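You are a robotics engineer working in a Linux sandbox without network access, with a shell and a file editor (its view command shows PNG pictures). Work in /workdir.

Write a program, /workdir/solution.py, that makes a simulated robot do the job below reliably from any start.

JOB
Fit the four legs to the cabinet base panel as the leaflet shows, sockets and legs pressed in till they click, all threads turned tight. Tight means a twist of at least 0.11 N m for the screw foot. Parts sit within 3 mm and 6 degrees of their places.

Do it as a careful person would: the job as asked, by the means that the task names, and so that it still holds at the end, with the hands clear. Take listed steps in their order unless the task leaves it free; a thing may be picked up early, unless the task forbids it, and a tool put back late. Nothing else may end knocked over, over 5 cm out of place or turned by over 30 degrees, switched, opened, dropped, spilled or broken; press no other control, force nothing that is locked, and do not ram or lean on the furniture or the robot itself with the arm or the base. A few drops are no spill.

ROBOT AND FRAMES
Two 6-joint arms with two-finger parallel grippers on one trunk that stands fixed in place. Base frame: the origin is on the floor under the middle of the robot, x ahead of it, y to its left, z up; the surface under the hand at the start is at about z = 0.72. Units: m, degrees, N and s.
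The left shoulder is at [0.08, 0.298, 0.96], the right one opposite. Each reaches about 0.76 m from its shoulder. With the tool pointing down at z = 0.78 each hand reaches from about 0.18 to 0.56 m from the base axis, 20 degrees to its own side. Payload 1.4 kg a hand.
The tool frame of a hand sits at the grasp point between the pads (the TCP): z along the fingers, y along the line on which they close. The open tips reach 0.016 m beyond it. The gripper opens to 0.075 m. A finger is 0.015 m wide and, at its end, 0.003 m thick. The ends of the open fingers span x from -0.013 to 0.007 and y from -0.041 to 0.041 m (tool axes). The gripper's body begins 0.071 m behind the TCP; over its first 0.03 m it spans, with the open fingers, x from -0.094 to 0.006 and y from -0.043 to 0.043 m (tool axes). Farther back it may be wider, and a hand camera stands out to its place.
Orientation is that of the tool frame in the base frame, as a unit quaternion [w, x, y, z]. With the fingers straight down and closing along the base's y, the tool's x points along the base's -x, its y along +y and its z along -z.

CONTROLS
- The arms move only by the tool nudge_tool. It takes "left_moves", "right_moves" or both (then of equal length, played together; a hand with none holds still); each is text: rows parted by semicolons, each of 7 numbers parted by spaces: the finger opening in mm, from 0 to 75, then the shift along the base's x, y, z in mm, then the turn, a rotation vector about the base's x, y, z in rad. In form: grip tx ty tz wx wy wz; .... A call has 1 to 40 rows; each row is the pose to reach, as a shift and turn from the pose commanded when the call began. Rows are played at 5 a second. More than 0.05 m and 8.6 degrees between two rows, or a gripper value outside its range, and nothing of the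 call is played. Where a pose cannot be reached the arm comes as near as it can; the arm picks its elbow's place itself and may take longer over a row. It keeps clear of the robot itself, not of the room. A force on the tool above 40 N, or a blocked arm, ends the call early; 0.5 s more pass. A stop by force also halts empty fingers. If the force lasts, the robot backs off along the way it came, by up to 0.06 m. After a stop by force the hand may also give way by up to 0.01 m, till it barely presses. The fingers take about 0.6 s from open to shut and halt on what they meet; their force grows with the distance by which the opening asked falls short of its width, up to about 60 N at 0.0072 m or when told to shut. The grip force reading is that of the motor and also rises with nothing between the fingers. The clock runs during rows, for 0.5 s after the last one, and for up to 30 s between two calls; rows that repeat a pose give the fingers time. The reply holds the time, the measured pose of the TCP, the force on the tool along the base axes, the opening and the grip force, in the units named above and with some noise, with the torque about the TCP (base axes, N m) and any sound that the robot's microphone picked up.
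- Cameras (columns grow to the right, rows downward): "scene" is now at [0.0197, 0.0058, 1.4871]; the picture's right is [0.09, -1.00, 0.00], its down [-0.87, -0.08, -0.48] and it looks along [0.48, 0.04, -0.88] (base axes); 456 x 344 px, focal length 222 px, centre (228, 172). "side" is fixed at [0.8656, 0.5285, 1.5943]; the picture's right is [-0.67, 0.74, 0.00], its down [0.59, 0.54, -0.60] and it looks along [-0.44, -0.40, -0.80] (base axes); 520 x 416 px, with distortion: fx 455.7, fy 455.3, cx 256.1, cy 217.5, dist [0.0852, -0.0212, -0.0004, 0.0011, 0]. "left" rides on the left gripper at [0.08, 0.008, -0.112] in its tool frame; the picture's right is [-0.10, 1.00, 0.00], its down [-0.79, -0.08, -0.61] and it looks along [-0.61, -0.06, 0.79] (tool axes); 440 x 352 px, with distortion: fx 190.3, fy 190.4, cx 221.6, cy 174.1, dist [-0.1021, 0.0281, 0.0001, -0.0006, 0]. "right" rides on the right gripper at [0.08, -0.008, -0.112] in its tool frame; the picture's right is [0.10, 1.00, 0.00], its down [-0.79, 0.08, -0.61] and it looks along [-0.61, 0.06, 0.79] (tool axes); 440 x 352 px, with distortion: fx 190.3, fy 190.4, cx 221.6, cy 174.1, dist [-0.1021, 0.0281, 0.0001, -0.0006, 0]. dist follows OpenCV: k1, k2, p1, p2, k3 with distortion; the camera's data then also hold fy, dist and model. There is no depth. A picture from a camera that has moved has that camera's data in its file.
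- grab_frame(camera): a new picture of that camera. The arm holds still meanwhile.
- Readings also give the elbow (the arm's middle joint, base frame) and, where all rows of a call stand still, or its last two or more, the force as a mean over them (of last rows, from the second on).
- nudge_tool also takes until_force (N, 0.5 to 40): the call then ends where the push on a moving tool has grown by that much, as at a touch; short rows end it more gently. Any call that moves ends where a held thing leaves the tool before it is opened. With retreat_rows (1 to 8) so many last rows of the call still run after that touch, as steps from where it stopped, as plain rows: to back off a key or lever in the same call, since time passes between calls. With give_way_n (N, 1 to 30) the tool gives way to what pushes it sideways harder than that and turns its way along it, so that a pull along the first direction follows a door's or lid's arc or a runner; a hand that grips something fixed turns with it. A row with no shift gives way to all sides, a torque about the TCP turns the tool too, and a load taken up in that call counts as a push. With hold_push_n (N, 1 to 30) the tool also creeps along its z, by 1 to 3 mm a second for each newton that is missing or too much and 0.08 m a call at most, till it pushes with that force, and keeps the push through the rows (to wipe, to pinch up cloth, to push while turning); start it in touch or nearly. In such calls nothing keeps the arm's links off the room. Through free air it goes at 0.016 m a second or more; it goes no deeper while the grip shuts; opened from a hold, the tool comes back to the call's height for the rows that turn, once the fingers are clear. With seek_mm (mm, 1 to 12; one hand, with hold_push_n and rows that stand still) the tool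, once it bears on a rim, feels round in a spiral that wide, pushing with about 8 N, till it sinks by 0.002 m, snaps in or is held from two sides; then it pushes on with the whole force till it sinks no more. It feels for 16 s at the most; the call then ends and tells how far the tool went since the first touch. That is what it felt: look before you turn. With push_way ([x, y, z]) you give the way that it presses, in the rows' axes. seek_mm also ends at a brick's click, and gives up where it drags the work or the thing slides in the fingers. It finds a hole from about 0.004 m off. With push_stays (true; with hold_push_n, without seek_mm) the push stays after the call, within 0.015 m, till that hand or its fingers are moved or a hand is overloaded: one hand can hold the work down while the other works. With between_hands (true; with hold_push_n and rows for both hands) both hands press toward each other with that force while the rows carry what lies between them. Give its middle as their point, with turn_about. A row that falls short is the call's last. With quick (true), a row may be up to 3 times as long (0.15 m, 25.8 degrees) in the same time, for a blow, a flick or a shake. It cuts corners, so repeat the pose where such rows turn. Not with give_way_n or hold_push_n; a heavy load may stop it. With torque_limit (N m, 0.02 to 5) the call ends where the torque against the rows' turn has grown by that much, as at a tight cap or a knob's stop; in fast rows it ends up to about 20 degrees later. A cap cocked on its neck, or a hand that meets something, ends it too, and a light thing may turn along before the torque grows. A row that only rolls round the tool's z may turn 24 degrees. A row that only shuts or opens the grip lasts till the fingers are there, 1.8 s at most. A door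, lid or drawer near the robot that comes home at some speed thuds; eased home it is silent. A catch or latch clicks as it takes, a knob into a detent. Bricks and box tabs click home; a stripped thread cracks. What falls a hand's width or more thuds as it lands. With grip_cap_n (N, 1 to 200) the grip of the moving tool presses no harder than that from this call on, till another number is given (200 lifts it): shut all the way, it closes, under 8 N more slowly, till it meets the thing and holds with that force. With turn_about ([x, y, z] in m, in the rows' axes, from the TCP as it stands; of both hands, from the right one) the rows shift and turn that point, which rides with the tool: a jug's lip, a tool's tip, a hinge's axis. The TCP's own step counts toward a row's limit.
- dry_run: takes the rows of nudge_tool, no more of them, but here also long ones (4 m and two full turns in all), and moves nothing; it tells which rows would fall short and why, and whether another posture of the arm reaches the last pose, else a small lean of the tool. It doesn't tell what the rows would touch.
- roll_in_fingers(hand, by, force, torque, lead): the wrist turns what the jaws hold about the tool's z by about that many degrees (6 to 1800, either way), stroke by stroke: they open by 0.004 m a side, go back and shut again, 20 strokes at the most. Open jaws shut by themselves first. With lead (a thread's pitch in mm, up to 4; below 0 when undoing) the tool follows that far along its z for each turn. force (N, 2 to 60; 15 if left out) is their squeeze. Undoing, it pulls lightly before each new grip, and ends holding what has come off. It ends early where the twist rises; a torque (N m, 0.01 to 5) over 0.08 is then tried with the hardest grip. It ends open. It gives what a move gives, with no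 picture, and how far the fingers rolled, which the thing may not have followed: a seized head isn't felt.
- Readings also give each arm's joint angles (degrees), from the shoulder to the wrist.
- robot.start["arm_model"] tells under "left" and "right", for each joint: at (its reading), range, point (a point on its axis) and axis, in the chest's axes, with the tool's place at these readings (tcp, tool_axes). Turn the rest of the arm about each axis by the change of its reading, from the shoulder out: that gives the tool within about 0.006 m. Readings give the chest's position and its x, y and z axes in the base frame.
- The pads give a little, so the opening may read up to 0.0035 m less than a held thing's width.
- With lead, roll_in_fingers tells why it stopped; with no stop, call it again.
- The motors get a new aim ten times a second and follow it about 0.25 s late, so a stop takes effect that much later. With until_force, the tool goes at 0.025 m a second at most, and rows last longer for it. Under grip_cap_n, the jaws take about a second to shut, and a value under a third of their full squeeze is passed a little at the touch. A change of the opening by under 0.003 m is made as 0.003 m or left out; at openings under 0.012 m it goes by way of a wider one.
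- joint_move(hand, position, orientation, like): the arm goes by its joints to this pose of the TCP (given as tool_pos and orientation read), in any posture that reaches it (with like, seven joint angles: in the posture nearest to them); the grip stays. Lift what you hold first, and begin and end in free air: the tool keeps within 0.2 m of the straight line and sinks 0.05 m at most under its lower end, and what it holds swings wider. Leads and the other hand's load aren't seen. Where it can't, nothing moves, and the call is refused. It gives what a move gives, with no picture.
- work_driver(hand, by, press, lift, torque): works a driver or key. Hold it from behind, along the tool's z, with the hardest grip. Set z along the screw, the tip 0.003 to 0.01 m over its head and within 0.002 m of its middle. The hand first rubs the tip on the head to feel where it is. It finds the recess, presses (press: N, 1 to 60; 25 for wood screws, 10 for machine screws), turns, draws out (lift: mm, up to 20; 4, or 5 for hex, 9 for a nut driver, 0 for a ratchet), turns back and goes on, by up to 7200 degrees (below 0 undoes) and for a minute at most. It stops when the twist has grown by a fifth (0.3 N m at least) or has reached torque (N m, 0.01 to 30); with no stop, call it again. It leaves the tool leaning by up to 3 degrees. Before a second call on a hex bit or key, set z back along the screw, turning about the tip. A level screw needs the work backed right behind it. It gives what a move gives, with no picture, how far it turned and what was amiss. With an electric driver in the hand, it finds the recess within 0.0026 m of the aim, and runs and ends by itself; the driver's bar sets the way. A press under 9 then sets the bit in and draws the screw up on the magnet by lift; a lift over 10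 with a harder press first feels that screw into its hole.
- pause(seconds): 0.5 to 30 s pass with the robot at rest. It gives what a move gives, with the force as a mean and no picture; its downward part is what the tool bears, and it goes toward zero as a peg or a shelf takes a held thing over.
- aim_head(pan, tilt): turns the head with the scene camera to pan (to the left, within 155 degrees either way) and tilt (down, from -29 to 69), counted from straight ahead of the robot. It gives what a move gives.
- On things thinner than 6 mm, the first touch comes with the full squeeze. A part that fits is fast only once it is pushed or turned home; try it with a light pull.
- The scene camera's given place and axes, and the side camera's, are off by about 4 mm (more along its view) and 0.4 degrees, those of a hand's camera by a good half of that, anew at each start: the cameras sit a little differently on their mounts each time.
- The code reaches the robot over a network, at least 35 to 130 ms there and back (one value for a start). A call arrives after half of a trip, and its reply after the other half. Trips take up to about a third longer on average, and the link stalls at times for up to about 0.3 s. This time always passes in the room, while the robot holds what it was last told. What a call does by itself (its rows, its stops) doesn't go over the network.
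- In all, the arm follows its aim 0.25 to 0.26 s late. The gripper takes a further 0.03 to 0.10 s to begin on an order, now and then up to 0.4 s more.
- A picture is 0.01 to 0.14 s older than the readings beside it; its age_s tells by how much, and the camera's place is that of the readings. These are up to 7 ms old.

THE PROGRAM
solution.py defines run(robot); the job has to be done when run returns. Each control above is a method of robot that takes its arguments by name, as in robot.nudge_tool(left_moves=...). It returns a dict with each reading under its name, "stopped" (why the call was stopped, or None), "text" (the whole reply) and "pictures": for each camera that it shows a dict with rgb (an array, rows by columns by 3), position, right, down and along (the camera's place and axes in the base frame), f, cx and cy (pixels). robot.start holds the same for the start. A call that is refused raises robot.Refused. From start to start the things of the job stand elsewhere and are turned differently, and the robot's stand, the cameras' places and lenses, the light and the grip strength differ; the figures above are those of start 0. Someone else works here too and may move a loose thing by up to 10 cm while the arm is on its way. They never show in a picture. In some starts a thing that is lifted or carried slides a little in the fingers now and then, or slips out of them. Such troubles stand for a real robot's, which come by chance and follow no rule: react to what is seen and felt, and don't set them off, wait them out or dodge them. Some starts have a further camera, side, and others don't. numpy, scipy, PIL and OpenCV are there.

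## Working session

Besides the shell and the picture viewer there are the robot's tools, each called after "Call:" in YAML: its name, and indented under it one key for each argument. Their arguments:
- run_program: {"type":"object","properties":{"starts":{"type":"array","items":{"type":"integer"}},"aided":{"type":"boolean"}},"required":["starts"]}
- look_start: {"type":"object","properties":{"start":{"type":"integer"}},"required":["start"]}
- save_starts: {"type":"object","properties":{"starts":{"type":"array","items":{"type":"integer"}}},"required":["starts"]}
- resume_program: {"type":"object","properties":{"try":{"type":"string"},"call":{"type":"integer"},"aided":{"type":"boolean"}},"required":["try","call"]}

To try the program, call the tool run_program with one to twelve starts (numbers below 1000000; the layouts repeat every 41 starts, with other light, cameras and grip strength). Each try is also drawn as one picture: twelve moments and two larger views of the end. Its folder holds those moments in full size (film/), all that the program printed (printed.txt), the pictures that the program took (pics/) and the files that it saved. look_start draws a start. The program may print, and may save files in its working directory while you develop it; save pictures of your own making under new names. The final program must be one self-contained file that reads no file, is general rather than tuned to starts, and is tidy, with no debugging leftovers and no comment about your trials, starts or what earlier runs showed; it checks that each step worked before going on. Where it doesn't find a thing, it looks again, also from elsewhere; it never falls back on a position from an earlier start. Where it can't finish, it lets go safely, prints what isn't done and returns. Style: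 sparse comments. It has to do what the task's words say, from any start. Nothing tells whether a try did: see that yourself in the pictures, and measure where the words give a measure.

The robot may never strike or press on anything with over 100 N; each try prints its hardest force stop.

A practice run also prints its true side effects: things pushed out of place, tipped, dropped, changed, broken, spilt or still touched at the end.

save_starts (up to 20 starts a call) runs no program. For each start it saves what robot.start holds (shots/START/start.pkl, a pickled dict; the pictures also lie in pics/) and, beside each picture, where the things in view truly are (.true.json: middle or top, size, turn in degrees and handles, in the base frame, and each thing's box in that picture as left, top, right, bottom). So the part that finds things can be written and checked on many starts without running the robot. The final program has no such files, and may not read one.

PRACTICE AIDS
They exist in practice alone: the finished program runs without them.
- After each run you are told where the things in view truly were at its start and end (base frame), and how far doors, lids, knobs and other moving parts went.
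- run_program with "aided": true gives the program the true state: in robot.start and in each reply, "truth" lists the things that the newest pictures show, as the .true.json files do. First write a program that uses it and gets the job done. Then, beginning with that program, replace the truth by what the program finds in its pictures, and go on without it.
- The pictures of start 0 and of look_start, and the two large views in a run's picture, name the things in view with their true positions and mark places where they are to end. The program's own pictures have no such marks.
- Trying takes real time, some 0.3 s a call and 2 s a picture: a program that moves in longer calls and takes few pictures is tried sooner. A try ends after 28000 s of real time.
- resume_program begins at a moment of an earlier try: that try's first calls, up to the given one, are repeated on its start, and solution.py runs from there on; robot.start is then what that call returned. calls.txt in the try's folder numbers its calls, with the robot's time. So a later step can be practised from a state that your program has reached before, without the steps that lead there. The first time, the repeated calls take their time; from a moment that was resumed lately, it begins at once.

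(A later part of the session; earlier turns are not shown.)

```bash
cd /workdir; cat src/c_view.py src/d_calib.py
```

```text
# ---------------------------------------------------------------- pictures

def camera_pose(picture):
    U, _, V = np.linalg.svd(np.array([picture['right'], picture['down'], picture['along']], float).T)
    return frame(U @ V, picture['position'])


def sample(image, q):
    flat = q.reshape(-1, q.shape[-2], 2).astype(np.float32)
    out = cv2.remap(image, flat[..., 0], flat[..., 1], cv2.INTER_CUBIC, borderMode=cv2.BORDER_REPLICATE)
    return out.reshape(q.shape[:-1] + image.shape[2:])


class View:
    """A picture with its camera's pose and the part of it that the gripper leaves free."""

    def __init__(self, picture):
        self.rgb = np.asarray(picture['rgb'], np.float32)[..., :3]
        self.grey = self.rgb.mean(2)
        self.tones = np.dstack([self.grey, self.rgb[..., 0] - self.rgb[..., 2]])
        self.focal = np.array([picture['f'], picture.get('fy', picture['f'])], float)
        self.centre = np.array([picture['cx'], picture['cy']], float)
        self.dist = np.array(picture.get('dist', np.zeros(5)), float)
        self.pose = camera_pose(picture)
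        self.free = np.zeros(self.grey.shape, np.uint8)
        self.free[3:-3, 3:-3] = 1
        self.held = []

    @property
    def eye(self):
        return self.pose[:3, 3]

    def pixels(self, P):
        c = (P - self.eye) @ self.pose[:3, :3]
        x, y = np.moveaxis(np.clip(c[..., :2] / np.maximum(c[..., 2:], 1e-3), -5, 5), -1, 0)
        k1, k2, p1, p2, k3 = self.dist
        r2 = x * x + y * y
        f = 1 + r2 * (k1 + r2 * (k2 + r2 * k3))
        return np.stack([x * f + 2 * p1 * x * y + p2 * (r2 + 2 * x * x),
                         y * f + 2 * p2 * x * y + p1 * (r2 + 2 * y * y)], -1) * self.focal + self.centre

    def shows(self, q):
        u, v = np.moveaxis(np.clip(np.round(q), 0, np.array(self.free.shape[::-1]) - 1).astype(int), -1, 0)
        return self.free[v, u] > 0

    def on_level(self, q, z):
        """Where the rays of these pixels meet a level plane."""
        K = np.array([[self.focal[0], 0, self.centre[0]], [0, self.focal[1], self.centre[1]], [0, 0, 1]])
        flat = cv2.undistortPoints(np.asarray(q, float).reshape(-1, 1, 2), K, self.dist)[:, 0]
        ray = rotate(self.pose, np.c_[flat, np.ones(len(flat))])
        return self.eye + ray * (z - self.eye[2]) / np.minimum(ray[:, 2:], -1e-3)

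    def cover(self, hulls):
        """Mask of the convex hulls of groups of points."""
        mask = np.zeros_like(self.free)
        for P in hulls:
            cv2.fillConvexPoly(mask, cv2.convexHull(np.round(self.pixels(P) * 8).astype(np.int32)), 1, shift=3)
        return mask

    def cover_body(self, body):
        return self.cover([carry(body.pose, s.corners()) for s in body.shape.solids])

    def block_gripper(self, tool, opening):
        hulls = [np.array([[x, y, z] for x in (0.004, -0.094) for y in (-0.052, 0.052) for z in (-0.056, -0.1)])]
        for side in (-1, 1):
            slices = finger_slices(opening, side)
            hulls += [np.vstack(pair) for pair in zip(slices, slices[1:])]
        mask = self.cover([carry(tool, P) for P in hulls])
        mask[np.flatnonzero(mask.any(1)).max() - 40:] = 1
        self.free[cv2.dilate(mask, np.ones((5, 5), np.uint8)) > 0] = 0

    def from_above(self, middle):
        """The view redrawn around a point as if its camera looked straight down, a millimetre to the pixel."""
        steps = np.arange(-140, 140) / 1000
        q = self.pixels(middle + np.stack(np.meshgrid(steps, -steps, 0), -1)[:, :, 0])
        x, y, z = 1000 * (self.eye - middle)
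        view = View(dict(rgb=sample(self.rgb, q), f=z, cx=140 + x, cy=140 - y,
                         position=self.eye, right=[1, 0, 0], down=[0, -1, 0], along=-UP))
        view.free, view.held = self.shows(q), self.held
        view.maps = edge_maps(view)[:, ::2, ::2]
        return view

    def normals(self, P, tangent, outward):
        q = self.pixels(P)
        n = unit(self.pixels(P + 1e-4 * tangent) - q)[..., ::-1] * [1, -1]
        return q, n * np.where(dot(self.pixels(P + 1e-4 * outward) - q, n) < 0, -1, 1)[..., None]

    def visible(self, edges, others):
        keep = self.shows(self.pixels(edges[0]))
        for body in others + self.held:
            keep &= ~body.hides(edges[0] + 0.003 * unit(self.eye - edges[0]), self.eye, -0.0005)
        return [a[keep] for a in edges]

    def match(self, edges, reach):
        """Look across each model edge for the one in the picture."""
        P, tangent, outward, style, weight = edges
        if not len(P):
            return Match(self, P, P[:, :2], P[:, :2], weight, weight)
        q, n = self.normals(P, tangent, outward)
        step = 0.25 if reach < 5 else 0.75
        span = round(0.75 / step)
        offsets = np.arange(-round(reach / step) - span, round(reach / step) + span + 1) * step
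        line = q[:, None] + n[:, None] * offsets[:, None]
        along = (n[:, ::-1] * [1, -1])[:, None]
        profile = sum(sample(self.tones, line + k * along) for k in (-1, 0, 1)) / 3
        rise, offsets = profile[:, 2 * span:] - profile[:, :-2 * span], offsets[span:-span]
        rise = np.where(style.any(1)[:, None], dot(rise, style[:, None]), 2 * np.linalg.norm(rise, axis=-1))
        rise = rise / (2 + 0.02 * profile[:, span:-span, 0].min(1, keepdims=True))
        inner = rise[:, 1:-1]
        peak = (inner >= rise[:, :-2]) & (inner >= rise[:, 2:]) & self.shows(line[:, span + 1:-span - 1])
        merit = peak * np.sqrt(np.maximum(inner, 0)) * (1 - 0.5 * (offsets[1:-1] / reach) ** 2)
        rows, best = np.arange(len(P)), merit.argmax(1) + 1
        a, b, c = (rise[rows, best + k] for k in (-1, 0, 1))
        found = offsets[best] + step * np.clip(0.5 * (a - c) / np.minimum(a - 2 * b + c, -1e-6), -1, 1)
        strength = (merit.max(1) > 0) * np.clip(b / 2 - 0.3, 0, 1)
        return Match(self, P, n, q + n * found[:, None], weight, strength)


class Match:
    def __init__(self, view, P, normal, target, weight, strength):
        self.view, self.P, self.normal, self.target = view, P, normal, target
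        self.weight, self.strength = weight, strength

    def misses(self, P):
        return dot(self.view.pixels(P) - self.target, self.normal)

    def linear(self, P, pivot, scale):
        """Misses in pixels, their slopes for a nudge of the points about the pivot, and robust weights."""
        miss = self.misses(P)
        slope = np.stack([self.misses(P + 1e-5 * e) - miss for e in np.eye(3)], 1) / 1e-5
        weight = self.weight * self.strength / (1 + (miss / scale) ** 2) ** 2
        return miss, np.c_[slope, np.cross(P - pivot, slope)], weight

    def unswollen(self, P, pivot, scale):
        """The same, allowing for an outline that shows a little wider or narrower all round."""
        miss, J, w = self.linear(P, pivot, scale)
        part = (1 - (1 + w.sum() * (SWELL / EDGE_NOISE) ** 2) ** -0.5) * w / (w.sum() + 1e-9)
        return miss - part @ miss, J - part @ J, w

    def support(self, scale=0.8):
        """Summed weight of the samples that lie on an edge, and of all of them."""
        on = self.strength * np.exp(-0.5 * (self.misses(self.P) / scale) ** 2)
        return np.array([dot(self.weight, on), self.weight.sum()])


EDGE_NOISE, SWELL = 0.9, 0.3


def close_to(guess, across, height, tilt, spun=3 * RAD):
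    return lambda pose: gap(guess, pose) / [across, across, height, tilt, tilt, spun]


def fit_body(body, views, others, prior=None, reaches=(4, 3, 2, 2)):
    """Move the body onto its edges in the views. prior(pose) gives misses in units of their spread."""
    prior = prior or close_to(body.pose, 0.01, 0.01, 20 * RAD, 40 * RAD)
    for reach in reaches:
        matches = [v.match(v.visible(body.edges(v.eye), others), reach) for v in views]
        local = [carry(inv(body.pose), m.P) for m in matches]
        for scale in (reach / 1.5, reach / 2.5):
            miss = prior(body.pose)
            J = np.stack([prior(nudged(body.pose, 1e-5 * e)) - miss for e in np.eye(6)], 1) / 1e-5
            H, g = J.T @ J + np.diag([1e3] * 3 + [3] * 3), J.T @ miss
            for m, P in zip(matches, local):
                miss, J, w = m.unswollen(carry(body.pose, P), body.pose[:3, 3], scale)
                H, g = H + J.T @ (J * w[:, None]) / EDGE_NOISE ** 2, g + J.T @ (w * miss) / EDGE_NOISE ** 2
            body.pose = nudged(body.pose, -np.linalg.solve(H, g))
    return support(body, views, others)


def support(body, views, others):
    return sum(v.match(v.visible(body.edges(v.eye), others), 2).support() for v in views)


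def share(held):
    """The part of an outline that was found, given its support."""
    return held[0] / max(held[1], 20)


def true_mount(picture, mount, opening):
    """The camera's pose in the tool frame, corrected by where it sees the fingers."""
    view, (P, *rest) = View(picture), finger_edges(opening)
    view.pose, offset = mount, np.zeros(3)
    for reach in (10, 7, 4, 3, 2):
        match = view.match([P + offset] + rest, reach)
        for scale in (reach / 1.5, reach / 3):
            miss, J, w = match.linear(P + offset, offset, scale)
            J = J[:, :3]
            offset -= np.linalg.solve(J.T @ (J * w[:, None]) + np.eye(3) / 0.004 ** 2, J.T @ (w * miss) + offset / 0.004 ** 2)
    return shift(*-offset) @ mount


def edge_maps(view):
    """For 16 directions, how well each pixel passes for a sharp signed edge, then for one of either sign."""
    fine, coarse = (np.array(np.gradient(cv2.GaussianBlur(view.tones, (0, 0), size), axis=(1, 0))) for size in (1.1, 3.5))
    slope = np.sqrt((fine ** 2 + coarse ** 2).sum((0, 3)) + (0.4 + 0.004 * view.grey) ** 2)
    rise = np.tensordot(ring(16)[:, :2], fine, 1) / slope[..., None]
    maps = np.vstack([np.maximum(rise[..., 0], 0), np.linalg.norm(rise, axis=-1)]) ** 4 - 0.15
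    return (maps * view.free).astype(np.float32)


def search_body(shape, rotations, views, others, middle, extent, keep):
    """Try the shape in all these rotations with its middle around a point, in views from above; the best distinct poses."""
    steps = [np.arange(-e, e + 1e-6, 0.002) for e in extent]
    places = middle + np.stack(np.meshgrid(*steps), -1).reshape(-1, 3)
    poses = frame(rotations, middle - rotations @ shape.middle)
    total = np.zeros((len(poses), len(places)), np.float32)
    for view in views:
        slide = np.round((view.pixels(places) - view.pixels(middle)) / 2).astype(int)
        low, size = slide.min(0), np.ptp(slide, axis=0) + 1
        P, tangent, outward, style, weight = shape.edges(carry(inv(poses), view.eye))
        best = np.argsort(-weight * (1 + np.arange(weight.shape[1]) % 2), 1)[:, :int((weight > 0).sum(1).max() * 0.6)]
        P, tangent, outward, style, weight = (a[np.arange(len(poses))[:, None], best]
                                              for a in (P, tangent, outward, style, weight))
        P = carry(poses, P)
        q, n = view.normals(P, rotate(poses, tangent), rotate(poses, outward))
        for body in others + view.held:
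            if body.distance(middle) < 0.08:
                weight = weight * ~body.hides(P, view.eye, 0.004)
        heading = np.arctan2(n[..., 1], n[..., 0]) + np.pi * (style[..., 0] < 0)
        kind = np.round(heading / (np.pi / 8)).astype(int) % 16 + 16 * ~style.any(-1)
        pad = 40 + int(np.abs(slide).max())
        maps = np.pad(view.maps, ((0, 0), (pad, pad), (pad, pad)))
        windows = np.lib.stride_tricks.sliding_window_view(maps, size[::-1], (1, 2))
        at = np.clip(np.round(q / 2).astype(int) + low + pad, 0, np.array(windows.shape[2:0:-1]) - 1)
        index = (slide[:, 1] - low[1]) * size[0] + slide[:, 0] - low[0]
        for i, w in enumerate(weight.astype(np.float32)):
            total[i] += (w @ windows[kind[i], at[i, :, 1], at[i, :, 0]].reshape(len(w), -1))[index]
    poses[:, :3, 3] += places[total.argmax(1)] - middle
    found = []
    for i in np.argsort(-total.max(1)):
        if all(unlike(shape, poses[i], other.pose) for other in found):
            found.append(Body(shape, poses[i]))
        if len(found) == keep:
            break
    return found


def unlike(shape, A, B, distance=0.008, angle=20 * RAD):
    twisted = shape is SOCKET and abs(dot(A[:3, 0], B[:3, 0])) < np.cos(1.3 * angle)
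    return twisted or np.linalg.norm(A[:3, 3] - B[:3, 3]) > distance or angle_between(A[:3, 2], B[:3, 2]) > angle


# ---------------------------------------------------------------- calibration

class Calibration:
    """One Gaussian estimate of the table's height, the three slabs' places and the errors of head and arms.

    An arm's error is: mount (6), joint offsets (6), sag (6), tool (6) and a rest that fades as it moves (6).
    """

    HEAD, ARMS = slice(10, 16), {'left': slice(16, 46), 'right': slice(46, 76)}
    REST = np.repeat([0.001, 0.2 * RAD], 3)
    SHAPES = (PANEL, BOARD, BOARD)

    def __init__(self, table):
        arm = np.diag(np.r_[np.repeat([0.004, 0.7 * RAD], 3), np.array([0.5, 0.6, 0.7, 3.5, 2.5, 3]) * RAD,
                            np.array([0.03, 0.05, 0.1, 0.3, 0.3, 0.2]) * RAD, np.repeat([0.0015, 0.3 * RAD], 3), self.REST])
        # With the hand pointing down the fingertips read about right, so the mount makes up for the wrist's offsets.
        arm[:2] += np.array([[0.245, 0, 0], [0, -0.1, -0.045]]) @ arm[9:12]
        self.x, self.cov = np.zeros(76), np.diag(np.r_[0.002, np.zeros(9), np.repeat([0.005, 0.4 * RAD], 3), np.zeros(60)] ** 2)
        for k in self.ARMS.values():
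            self.x[k][12:18], self.cov[k, k] = np.array([0, 0.02, 0.07, 0.35, 0.25, 0]) * RAD, arm @ arm.T
        self.x[0] = table
        self.known = [False] * 3

    @property
    def table(self):
        return self.x[0]

    def slab(self, i):
        x, y, yaw = self.x[1 + 3 * i:4 + 3 * i]
        c, s, z = np.cos(yaw), np.sin(yaw), self.table + self.SHAPES[i].length
        return Body(self.SHAPES[i], np.array([[c, -s, 0, x], [s, c, 0, y], [0, 0, 1, z], [0, 0, 0, 1]]))

    def slabs(self):
        return [self.slab(i) for i in range(3) if self.known[i]]

    def loosen(self, i, distance, angle):
        k = np.arange(1 + 3 * i, 4 + 3 * i)
        self.cov[k, k] += np.array([distance, distance, angle]) ** 2

    def place_slab(self, i, place):
        self.x[1 + 3 * i:4 + 3 * i], self.known[i] = place, True
        self.loosen(i, 0.008, 3 * RAD)

    def forget(self):
        """Start again from the first doubts about head and arms."""
        fresh = Calibration(self.table)
        self.x[self.HEAD.start:], self.cov = fresh.x[self.HEAD.start:], fresh.cov
        for i in np.flatnonzero(self.known):
            self.loosen(i, 0.008, 3 * RAD)

    def fade(self, side, travel):
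        k = np.arange(self.ARMS[side].stop - 6, self.ARMS[side].stop)
        keep = np.exp(-travel / 0.15)
        self.x[k] *= keep
        self.cov[k] *= keep
        self.cov[:, k] *= keep
        self.cov[k, k] += (1 - keep ** 2) * self.REST ** 2

    def jolt(self, side, times=2):
        """Allow for the arm having been bent by a load."""
        k = np.arange(self.ARMS[side].stop - 6, self.ARMS[side].stop)
        self.cov[k, k] += (times * self.REST) ** 2

    def true_pose(self, side, chain, read):
        e = self.x[self.ARMS[side]]
        _, points, axes = chain.forward(chain.inverse(read))
        slip = e[6:12] + e[12:18] * chain.gravity(read, points, axes)
        links = swing(axes * slip[..., None], points)
        T = read @ nudged(np.eye(4), e[18:24])
        for i in range(5, -1, -1):
            T = links[..., i, :, :] @ T
        return nudged(shift(*e[:3]) @ swing(e[3:6], chain.base) @ T, e[24:])

    def read_pose(self, side, chain, true):
        read = true
        for _ in range(3):
            read = true @ inv(self.true_pose(side, chain, read)) @ read
        return read

    def arm_slopes(self, side, chain, read, pivot):
        """How the state nudges the hand about the pivot."""
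        def about(points, axes):
            return np.c_[np.cross(axes, pivot - points), axes].T

        _, points, axes = chain.forward(chain.inverse(read))
        R, p, eye, slide = read[:3, :3].T, read[:3, 3], np.eye(3), np.eye(6)[:, :3]
        joints = about(points, axes)
        slopes = np.zeros((6, 76))
        slopes[:, self.ARMS[side]] = np.c_[slide, about(chain.base, eye), joints, joints * chain.gravity(read, points, axes),
                                           slide @ R.T, about(p, R), slide, about(p, eye)]
        return slopes

    def absorb(self, view, locate, slopes, others):
        """Fit the slabs, with the parts seated on the panel, in a view that locate() poses. Gives each slab's support."""
        def slab_slopes(i):
            moves = np.zeros((6, 76))
            moves[2, 0] = moves[0, 1 + 3 * i] = moves[1, 2 + 3 * i] = moves[5, 3 + 3 * i] = 1
            moves[:3, 3 + 3 * i] = np.cross(UP, pivot - self.slab(i).pose[:3, 3])
            return moves - slopes

        def matched(i, reach):
            pose = self.slab(i).pose
            edges = view.visible(self.slab(i).edges(view.eye), others + [self.slab(k) for k in used if k != i])
            if reach > 5:
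                edges = [a[np.abs(carry(inv(pose), edges[0])[:, :2] / self.SHAPES[i].half).max(1) > 0.99] for a in edges]
            if i == 0:
                moved = pose @ inv(panel.pose)
                more = [(carry(moved, P), tangent, outward, style, 0.4 * weight) for P, tangent, outward, style, weight in riders]
                edges = [np.concatenate(column) for column in zip(edges, *more)]
            return view.match(edges, reach)

        def descend(start, reaches):
            self.x = start
            for reach in reaches:
                locate()
                matches = {i: matched(i, reach) for i in used}
                local = {i: carry(inv(self.slab(i).pose), matches[i].P) for i in used}
                for scale in (reach / 2, reach / 4):
                    H, g = np.zeros((76, 76)), np.zeros(76)
                    for i, m in matches.items():
                        miss, J, w = m.linear(carry(self.slab(i).pose, local[i]), pivot, scale)
                        J, w = J @ slab_slopes(i), w / max(EDGE_NOISE, scale) ** 2
                        H, g = H + J.T @ (J * w[:, None]), g + J.T @ (w * (J @ (self.x - prior) - miss))
                    cov = np.linalg.solve(np.eye(76) + self.cov @ H, self.cov)
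                    self.x = prior + cov @ g
                    locate()
            held = {i: matched(i, 2).support() for i in used}
            return sum(held.values()), held, self.x, (cov + cov.T) / 2

        prior, pivot, panel = self.x.copy(), view.eye.copy(), self.slab(0)
        riders = [view.visible(part.edges(view.eye), [panel] + [other for other in others if other is not part])
                  for part in others if part.seat is not None]
        used = [i for i in range(3) if self.known[i]]
        doubt = {}
        for i in used:
            m = matched(i, 2)
            J = m.linear(m.P, pivot, 1)[1] @ slab_slopes(i)
            if len(J) > 10:
                doubt[i] = np.sqrt(np.percentile(dot(J @ self.cov, J), 80))
        used = list(doubt)
        while used:
            widest = np.clip(3 * max(doubt[i] for i in used), 3, 27)
            reaches = [r for r in widest * 0.6 ** np.arange(6) if r > 2.5] + [2, 2]
            best = descend(prior, reaches)
            for k in range(12 if widest > 6 else 4):
                if best[0][0] < 0.7 * best[0][1]:
                    guess = np.random.default_rng(k).multivariate_normal(prior, (1 + k % 3) * self.cov, check_valid='ignore')
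                    best = max(best, descend(guess, reaches), key=lambda b: b[0][0])
            found = {i: on / (total + 1e-6) for i, (on, total) in best[1].items()}
            worst = min(used, key=found.get)
            if found[worst] > 0.45 and best[0][0] > 0.62 * best[0][1]:
                self.x, self.cov = best[2:]
                locate()
                return {i: best[1].get(i, doubt[i]) for i in doubt}
            used.remove(worst)
            doubt[worst] = best[1][worst]
        self.x = prior
        locate()
        return doubt


def find_slabs(view, table):
    """Place and heading of the panel and the two boards in a picture of the whole table."""
    def best(shape, tone, taken):
        cell, centre = 0.004, np.array([0.48, 0.0])
        grid = np.stack(np.meshgrid(*[np.arange(-0.8, 0.8, cell)] * 2, indexing='ij'), -1)
        a, b = np.round(shape.half / cell).astype(int)
        found = (-np.inf, None)
        for yaw in np.arange(0, 180, 3) * RAD:
            P = grid @ turn(yaw * UP)[:2, :2].T + centre
            top = sample(tone, view.pixels(np.dstack([P, np.full(P.shape[:2], table + shape.length)])))
            along = [cv2.blur(top, (2 * b - 3, 2)), cv2.blur(top, (2, 2 * a - 3))]
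            sides = np.array([np.roll(along[k], -s * (h - 2), k) - np.roll(along[k], -s * (h + 2), k)
                              for k, h in enumerate((a, b)) for s in (-1, 1)])
            score = np.sqrt(np.maximum(sides, 0)).sum(0) + 0.05 * cv2.blur(top, (2 * b, 2 * a))
            score[(np.abs(P - centre) > [0.22, 0.66]).any(-1)] = -np.inf
            for place in taken:
                score[np.linalg.norm(P - place[:2], axis=-1) < 0.17] = -np.inf
            k = np.unravel_index(score.argmax(), score.shape)
            found = max(found, (score[k], np.r_[P[k], yaw]), key=lambda f: f[0])
        return found[1]

    colour = view.rgb.max(2) - view.rgb.min(2)
    places = [best(PANEL, view.grey - colour, [])]
    for _ in range(2):
        place = best(BOARD, view.tones[..., 1], places)
        if dot(place[:2] - places[0][:2], np.array([-np.sin(place[2]), np.cos(place[2])])) < 0:
            place[2] += np.pi
        places.append(place)
    return places[:1] + sorted(places[1:], key=lambda place: -place[1])
```

```bash
cd /workdir; cat src/f_scan.py src/g_rig.py src/h_survey.py; 
```

```text
# ---------------------------------------------------------------- telling things from the table

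def disc(radius):
    return cv2.getStructuringElement(cv2.MORPH_ELLIPSE, (2 * max(1, round(radius)) + 1,) * 2)


def blur(image, size):
    return cv2.GaussianBlur(image.astype(np.float32), (0, 0), size)


def background(tones, surface, spread, scale):
    """The tones of a plain surface as they would be with nothing on it."""
    usual = np.median(tones[surface], 0) if surface.any() else np.zeros(2)
    plain = surface & (np.abs(tones - usual) < [0.4, 0.15]).all(-1)
    for size in (0.06 * scale, 0.035 * scale):
        smooth = usual + blur((tones - usual) * plain[..., None], size) / (blur(plain, size)[..., None] + 1e-6)
        plain &= np.linalg.norm(tones - smooth, axis=-1) < 1.5 * spread
    return smooth


class Scan:
    """A picture read against the bare table and the slabs."""

    def __init__(self, view, rig):
        self.view, self.rig, self.table, self.slabs = view, rig, rig.calibration.table, rig.calibration.slabs()
        pixels = np.stack(np.indices(view.grey.shape)[::-1], -1)
        P = self.ground = view.on_level(pixels, self.table).reshape(*view.grey.shape, 3)
        self.scale = view.focal[0] / (1.15 * (view.eye[2] - self.table))
        self.tones = blur(np.dstack([np.log(view.grey + 8), view.tones[..., 1] / (view.grey + 8)]), 0.002 * self.scale)
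        self.from_slabs = np.min([slab.distance(P) for slab in self.slabs], 0)
        self.region = (view.free > 0) & (np.abs(P[..., :2] - [0.48, 0]) < [0.28, 0.95]).all(-1)
        self.region &= (angle_between(view.eye - P, UP) < 55 * RAD) & ~ROBOT_BED.hides(P, view.eye, -0.01)
        self.region &= (P[..., 0] < rig.leaflet[0] + 0.02) | (np.abs(P[..., 1] - rig.leaflet[1]) > 0.25)
        self.bare = ~np.any([self.around(view.cover_body(slab), 0.003) for slab in self.slabs], 0)

    def around(self, mask, distance):
        return cv2.dilate(mask.astype(np.uint8), disc(distance * self.scale)) > 0

    def free_area(self):
        """Lines (normal, offset) that bound the plain table top on the left and the right."""
        near = self.region & self.bare & (self.from_slabs < 0.12)
        miss = self.tones - np.median(self.tones[near], 0)
        plain = self.region & ((np.abs(miss + [0.1, 0]) < [0.65, 0.13]).all(-1) | ~self.bare)
        labels = cv2.connectedComponents(cv2.morphologyEx(plain.astype(np.uint8), cv2.MORPH_OPEN, disc(0.012 * self.scale)))[1]
        main = np.bincount(labels[near & (labels > 0)]).argmax()
        hull = cv2.convexHull(self.ground[labels == main][:, :2].astype(np.float32))
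        corners = cv2.approxPolyDP(hull, 0.006, True)[:, 0].astype(float)
        normals = unit(np.roll(corners, -1, 0) - corners)[:, ::-1] * [1, -1]
        normals *= np.sign(dot(normals, corners - corners.mean(0)))[:, None]
        return np.c_[normals, dot(normals, corners)][np.abs(normals[:, 1]) > 0.5]

    def spots(self):
        """Strength and place of what may be a part: first the dark things, then those of any tone."""
        view = self.view
        region = self.region & (inside(self.rig.area, self.ground) > 0.008)
        region &= ~self.around(sum((view.cover_body(part) for part in self.rig.parts + view.held), 0 * view.free), 0.005)
        holes = [carry(slab.pose, slot[:3, 3] * [1, 1, 0] + HOLE[shape] * ring(16))
                 for slab in self.slabs[1:] for shape, slot in BOARD_SLOTS]
        region &= view.cover(holes) == 0
        miss = self.tones - background(self.tones, region & self.bare, 0.06, self.scale)
        dark = region * np.clip(-miss[..., 0] - 1.5 * np.abs(miss[..., 1]), 0, 1)
        shade = np.where(miss[..., 0] < 0, 0.7 * np.exp(-self.from_slabs / 0.02), 0)
        odd = (region & self.bare) * (np.linalg.norm(miss, axis=-1) - shade - 0.04)
        for slab, spread in zip(self.slabs, (0.08, 0.25, 0.25)):
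            top = region & ~self.around(view.cover([carry(slab.pose, slab.shape.corners[4:])]) == 0, 0.003)
            miss = self.tones - background(self.tones, top, spread, self.scale)
            odd[top] = 0.7 * (np.linalg.norm(miss, axis=-1) - spread)[top]
        return (self.peaks(blur(dark, 0.011 * self.scale) / 0.35),
                self.peaks(blur(np.clip(odd, 0, 0.3), 0.016 * self.scale) / 0.05))

    def peaks(self, score):
        found = []
        for row, column in np.argwhere((score >= cv2.dilate(score, disc(0.025 * self.scale))) & (score > 1)):
            place = self.view.on_level([column, row], self.table + 0.022)[0]
            for slab in self.slabs:
                above = self.view.on_level([column, row], slab.pose[2, 3] + 0.018)[0]
                if (np.abs(carry(inv(slab.pose), above)[:2]) < slab.shape.half).all():
                    place = above
            found.append((score[row, column], place))
        return sorted((spot for spot in found if self.rig.margin(spot[1]) > 0), key=lambda spot: -spot[0])


def inside(area, P):
    return (area[:, 2] - P[..., :2] @ area[:, :2].T).min(-1)


class Rig:
    """The robot with what it knows of the table."""

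    def __init__(self, robot):
        self.robot, self.last = robot, robot.start
        self.calibration = Calibration(0.72)
        self.parts, self.area, self.leaflet, self.clicks = [], None, None, 0
        self.unsure = self.muddled = True
        self.arms = [Arm(self, 'left'), Arm(self, 'right')]

    def call(self, name, **arguments):
        reply = getattr(self.robot, name)(**arguments)
        if 'left_tool_pos' in reply:
            self.last = reply
        self.clicks += any(sound in str(reply.get('heard')) for sound in ('snap', 'click'))
        return reply

    def bodies(self, but=None):
        return self.calibration.slabs() + [part for part in self.parts if part is not but]

    def missing(self):
        known = [body.shape for body in self.parts + [arm.held for arm in self.arms if arm.held]]
        return [shape for shape in SET_HEIGHT if known.count(shape) < 4]

    def nearest_arm(self, place):
        return min(self.arms, key=lambda arm: np.linalg.norm((place - arm.chain.base)[:2]))

    def open_seats(self, shape):
        """The places still to be filled with parts of this shape."""
        filled = [part.seat for part in self.parts if part.shape is shape]
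        panel = self.calibration.slab(0).pose
        return [Part(shape, panel @ shift(*at + SET_HEIGHT[shape] * UP), self.calibration, 0, seat)
                for seat, at in enumerate(PANEL.seats) if seat not in filled]

    def slab_under(self, point):
        slabs = enumerate(self.calibration.slabs())
        return next((i for i, slab in slabs if slab.distance(np.r_[point[:2], slab.middle[2]]) < 0), None)

    def ground(self, point):
        """The place on the table or a slab that lies plumb with a point."""
        i = self.slab_under(point)
        return np.r_[point[:2], self.calibration.table if i is None else self.calibration.slab(i).pose[2, 3]]

    def clearance(self, P, but=None):
        """Distance of points from the table and all that is known to stand on it."""
        height = P[..., 2] - self.calibration.table
        room = np.minimum(height, ROBOT_BED.distance(P))
        if self.area is None:
            return room
        low, high = P.reshape(-1, 3).min(0), P.reshape(-1, 3).max(0)
        for body in self.bodies(but):
            middle, reach = body.middle, body.shape.radius + 0.04
            if np.linalg.norm(middle - np.clip(middle, low, high)) < reach:
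                near = (np.abs(P - middle) < reach).all(-1)
                room[near] = np.minimum(room[near], body.distance(P[near]))
        return np.minimum(room, self.margin(P))

    def margin(self, P):
        """Distance of points from the leaflet, which leans back behind the panel, and from what flanks the free area."""
        height, (x, y) = P[..., 2] - self.calibration.table, self.leaflet
        leaflet = np.maximum.reduce([0.92 * (x - P[..., 0]) + 0.39 * height, height - 0.28, np.abs(P[..., 1] - y) - 0.31])
        return np.minimum(leaflet, np.maximum(inside(self.area, P), height - 0.10))

    def headroom(self, P):
        """Clearance for a hand on its way, which stays high while parts are unaccounted for."""
        return np.minimum(self.clearance(P), P[..., 2] - self.calibration.table - (0.085 if self.missing() else 0.025))

    def overview(self):
        """A scan of the whole table with the arms out of the way."""
        for arm in self.arms:
            arm.park()
        if np.abs(np.array(self.last['head pan, tilt']) - [0, 60]).max() > 1:
            self.call('aim_head', pan=0, tilt=60)
        calibration = self.calibration
        view = View(self.call('grab_frame', camera='scene')['pictures']['scene'])
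        given, slopes = view.pose, np.eye(76)[calibration.HEAD]

        def locate():
            view.pose = nudged(given, calibration.x[calibration.HEAD])

        def lost(least):
            view.support = calibration.absorb(view, locate, slopes, self.parts)
            return [i for i in range(3) if i not in view.support or share(view.support[i]) < least]

        locate()
        for i in range(3):
            calibration.loosen(i, 0.002, 1 * RAD)
        moved = lost(0.55)
        if moved:
            places = find_slabs(view, calibration.table)
            for i in moved:
                calibration.place_slab(i, places[i])
            if 0 in lost(0.4):
                raise Setback('the panel cannot be made out')
        if self.leaflet is None:
            self.leaflet = calibration.slab(0).surface[:, 0].max() + 0.015, calibration.slab(0).middle[1]
        scan = Scan(view, self)
        self.area = scan.free_area()
        return scan


# ---------------------------------------------------------------- finding the parts

def rotations_of(shape):
    R = leaning(ball_of_axes(12 * RAD, 180 * RAD))
    return (R[:, None] @ spin(np.arange(0, 180, 15) * RAD)[:, :3, :3]).reshape(-1, 3, 3) if shape is SOCKET else R


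def merit(held):
    return held[0] - 0.3 * held[1]


def can_rest(rig, body):
    """Whether a part could be there: in a slot or seat, or else borne by things that it does not sink into."""
    if rig.margin(body.middle) < 0 or any(part.distance(body.middle) < 0.002 for part in rig.parts):
        return False
    slots = [rig.calibration.slab(i).pose @ slot for i in (1, 2) for shape, slot in BOARD_SLOTS if shape is body.shape]
    if any(not unlike(body.shape, body.pose, pose) for pose in slots + [seat.pose for seat in rig.open_seats(body.shape)]):
        return True
    gaps = np.min([body.surface[:, 2] - rig.calibration.table] + [other.distance(body.surface) for other in rig.bodies()], 0)
    props = (body.surface[gaps < 0.006] - body.middle)[:, :2]
    return gaps.min() > -0.005 and len(props) > 0 and (props @ ring(12)[:, :2].T).max(0).min() > -0.008


def wooden(body, views, others):
    """Whether most of a body's surface shows the colour of wood."""
    P = carry(body.pose, body.shape.surface * [0.7, 0.7, 0.9])
    tones = np.vstack([view.tones[tuple(np.round(view.pixels(view.visible([P], others)[0])).astype(int).T[::-1])] for view in views])
    return np.sum(tones[:, 1] > 0.25 * (tones[:, 0] + 20)) > 0.6 * len(tones)


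def bead_marks(leg, views):
    """From 0 to 1, how plainly a leg shows rings at its bead and none elsewhere."""
    heights, ridges = np.arange(-0.0805, -0.004, 0.0015), 0
    for view in views:
        toward = unit(carry(inv(leg.pose), view.eye) * [1, 1, 0])
        q = view.pixels(carry(leg.pose, TUBE * rotate(spin(np.linspace(-0.9, 0.9, 24)), toward) + heights[:, None, None] * UP))
        bands = np.log(sample(view.grey, q) + 8).reshape(-1, 4, 6).mean(2)
        ridges += np.abs(np.diff(bands, 2, axis=0)).mean(1) * view.shows(q).all() / len(views)
    off = np.abs(heights[1:-1] - BEAD)
    return np.clip(ridges[off < 0.005].mean() / (np.percentile(ridges[off > 0.009], 70) + 0.002) / 2 - 0.5, 0, 1)


def worth(body, views, others):
    return merit(support(body, views, others)) + (15 * len(views) * bead_marks(body, views) if body.shape is LEG else 0)


def fit_resting(body, views, others):
    """Fit a body, exactly upright or level if it is nearly so. Tells whether it shows."""
    held = fit_body(body, views, others)
    upright = abs(body.axis[2]) > np.cos(4 * RAD)
    if upright or (body.shape is LEG and abs(body.axis[2]) < np.sin(6 * RAD)):
        way = unit(body.axis * ([0, 0, 1] if upright else [1, 1, 0]))
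        body.pose = swing(np.cross(body.axis, way), body.middle) @ body.pose
        held = fit_body(body, views, others, close_to(body.pose, 0.003, 0.003, 0.1 * RAD), (3, 2, 2))
    least = 0.45 if body.shape is not LEG else 0.55 if bead_marks(body, views) > 0.3 else 0.7 if upright else 1
    return share(held) > least and not wooden(body, views, others)


def tell_ends(leg, views, others):
    """The best readings of a leg's outline: either end on top, and anywhere along its axis."""
    return [max((Body(LEG, pose @ shift(z=z)) for z in np.arange(-0.024, 0.025, 0.002)), key=lambda b: worth(b, views, others))
            for pose in (leg.pose, leg.pose @ shift(z=-LEG_LENGTH) @ FLIPPED)]


def likeliest(rig, bodies, views):
    """The best among these bodies, once fitted and shaken about, that can rest where it is."""
    def rated(body):
        valid = fit_resting(body, views, others) and can_rest(rig, body)
        return worth(body, views, others), valid, body

    others, shakes = rig.bodies(), np.random.default_rng(0).normal(size=(8, 6)) * np.repeat([0.0015, 6 * RAD], 3)
    options = [rated(body) for body in bodies]
    best = max(options, key=lambda option: option[0])[2]
    options += [rated(Body(best.shape, shift(*x[:3]) @ swing(x[3:], best.middle) @ best.pose)) for x in shakes]
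    return max([(10, None)] + [(value, body) for value, valid, body in options if valid], key=lambda option: option[0])[1]


def possible_legs(rig, above, place):
    """Legs that lean at a place, or lie or stand around it: the place may be only a leg's shadow."""
    others = rig.bodies()
    legs = search_body(LEG, rotations_of(LEG), above, others, place + 0.012 * UP, (0.036, 0.036, 0.024), 3)
    for step in np.mgrid[-1:2, -1:2, :1].reshape(3, -1).T:
        spot = rig.ground(place + 0.044 * step)
        for axes, height in ((ring(72), TUBE), (np.array([UP, -UP]), LEG_LENGTH / 2)):
            legs += search_body(LEG, leaning(axes), above, others, spot + height * UP, (0.022, 0.022, 0), 1)
    return legs


def recognise(rig, views, place):
    """The missing part that best explains the edges around a place, or None."""
    others, above, bodies = rig.bodies(), [view.from_above(place) for view in views], []
    for shape in rig.missing():
        if shape is LEG:
            legs = sorted(possible_legs(rig, above, place), key=lambda leg: -merit(fit_body(leg, views, others)))
            bodies += [reading for leg in legs[:4] for reading in tell_ends(leg, views, others)]
        else:
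            bodies += search_body(shape, rotations_of(shape), above, others, place + 0.004 * UP, (0.024, 0.024, 0.016), 6)
    return likeliest(rig, bodies, views)


def inspect(rig, place):
    """Look at a place from two or three sides and note the part there, if any."""
    arm, others = rig.nearest_arm(place), rig.bodies()
    views = [arm.look_at(place, 0.2)]
    dark, odd = Scan(views[0], rig).spots()
    place = next((spot for _, spot in dark + odd if np.linalg.norm(spot - place) < 0.04), place)
    views.append(arm.look_at(place, 0.2, views))
    body = recognise(rig, views, place)
    if body and (body.shape is LEG or share(support(body, views, others)) < 0.6):
        views.append(arm.look_at(body.middle, 0.18, views, body.axis if body.shape is LEG else None))
        body = likeliest(rig, tell_ends(body, views, others) if body.shape is LEG else [body], views)
    if body and share(support(body, views[-1:], others)) > 0.35:
        rig.parts.append(Part(body.shape, body.pose, rig.calibration, rig.slab_under(body.middle)))


def check_places(rig, slab, places):
    """Note the parts that stand at these (shape, pose on the slab) places."""
    calibration, views = rig.calibration, []
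    for aim, distance in ((0.5, 0.3), (1, 0.25)):
        target = carry(calibration.slab(slab).pose, np.mean([T[:3, 3] for _, T in places], 0))
        target[1] = aim * target[1] + (1 - aim) * calibration.slab(0).middle[1]
        views.append(rig.nearest_arm(target).look_at(target, distance, views, slab=slab))
    for shape, local in sorted(places, key=lambda place: -place[1][2, 3]):
        part = Part(shape, calibration.slab(slab).pose @ local, calibration, slab)
        if shape in rig.missing() and all(other.distance(part.middle) > 0 for other in rig.parts):
            held = fit_body(part, views, rig.bodies(), close_to(part.pose, 0.0015, 0.0005, 0.1 * RAD))
            if share(held) > 0.33 and not wooden(part, views, rig.bodies()):
                rig.parts.append(part)


def follow_up(rig, scan, least):
    """Inspect the spots of a scan, strongest first, while parts are missing."""
    tried = []
    while rig.missing() and len(tried) < 10:
        dark, odd = scan.spots()
        spots = [(s / 1.3, place) for s, place in odd]
        if rig.missing() != [LEG]:
            spots = dark + spots
        spots = [place for s, place in spots if s > least and all(np.linalg.norm(place - t) > 0.035 for t in tried)]
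        if not spots:
            return
        tried.append(spots[0])
        inspect(rig, spots[0])


def survey(rig):
    """Look, more closely each round, until all twelve parts are known."""
    for effort in range(4):
        afresh = effort == 2 or rig.muddled
        if afresh:
            rig.parts, rig.muddled = [part for part in rig.parts if part.seat is not None], False
            rig.calibration.forget()
        scan = rig.overview()
        if afresh:
            for slab in (1, 2):
                check_places(rig, slab, BOARD_SLOTS)
        follow_up(rig, scan, 1.2 if effort else 1.6)
        if effort == 1 and rig.missing():
            for seat in next((seats for seats in map(rig.open_seats, SET_HEIGHT) if seats), []):
                check_places(rig, 0, [(seat.shape, seat.local)])
        if effort == 3:
            for y, x in ((y, x) for y in np.arange(-0.6, 0.7, 0.24) for x in (0.33, 0.58)):
                place = np.array([x, y, rig.calibration.table])
                if rig.missing() and inside(rig.area, place) > -0.05:
                    follow_up(rig, Scan(rig.nearest_arm(place).look_at(place, 0.3), rig), 1.4)
        if not rig.missing():
            break
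    rig.unsure = False
```

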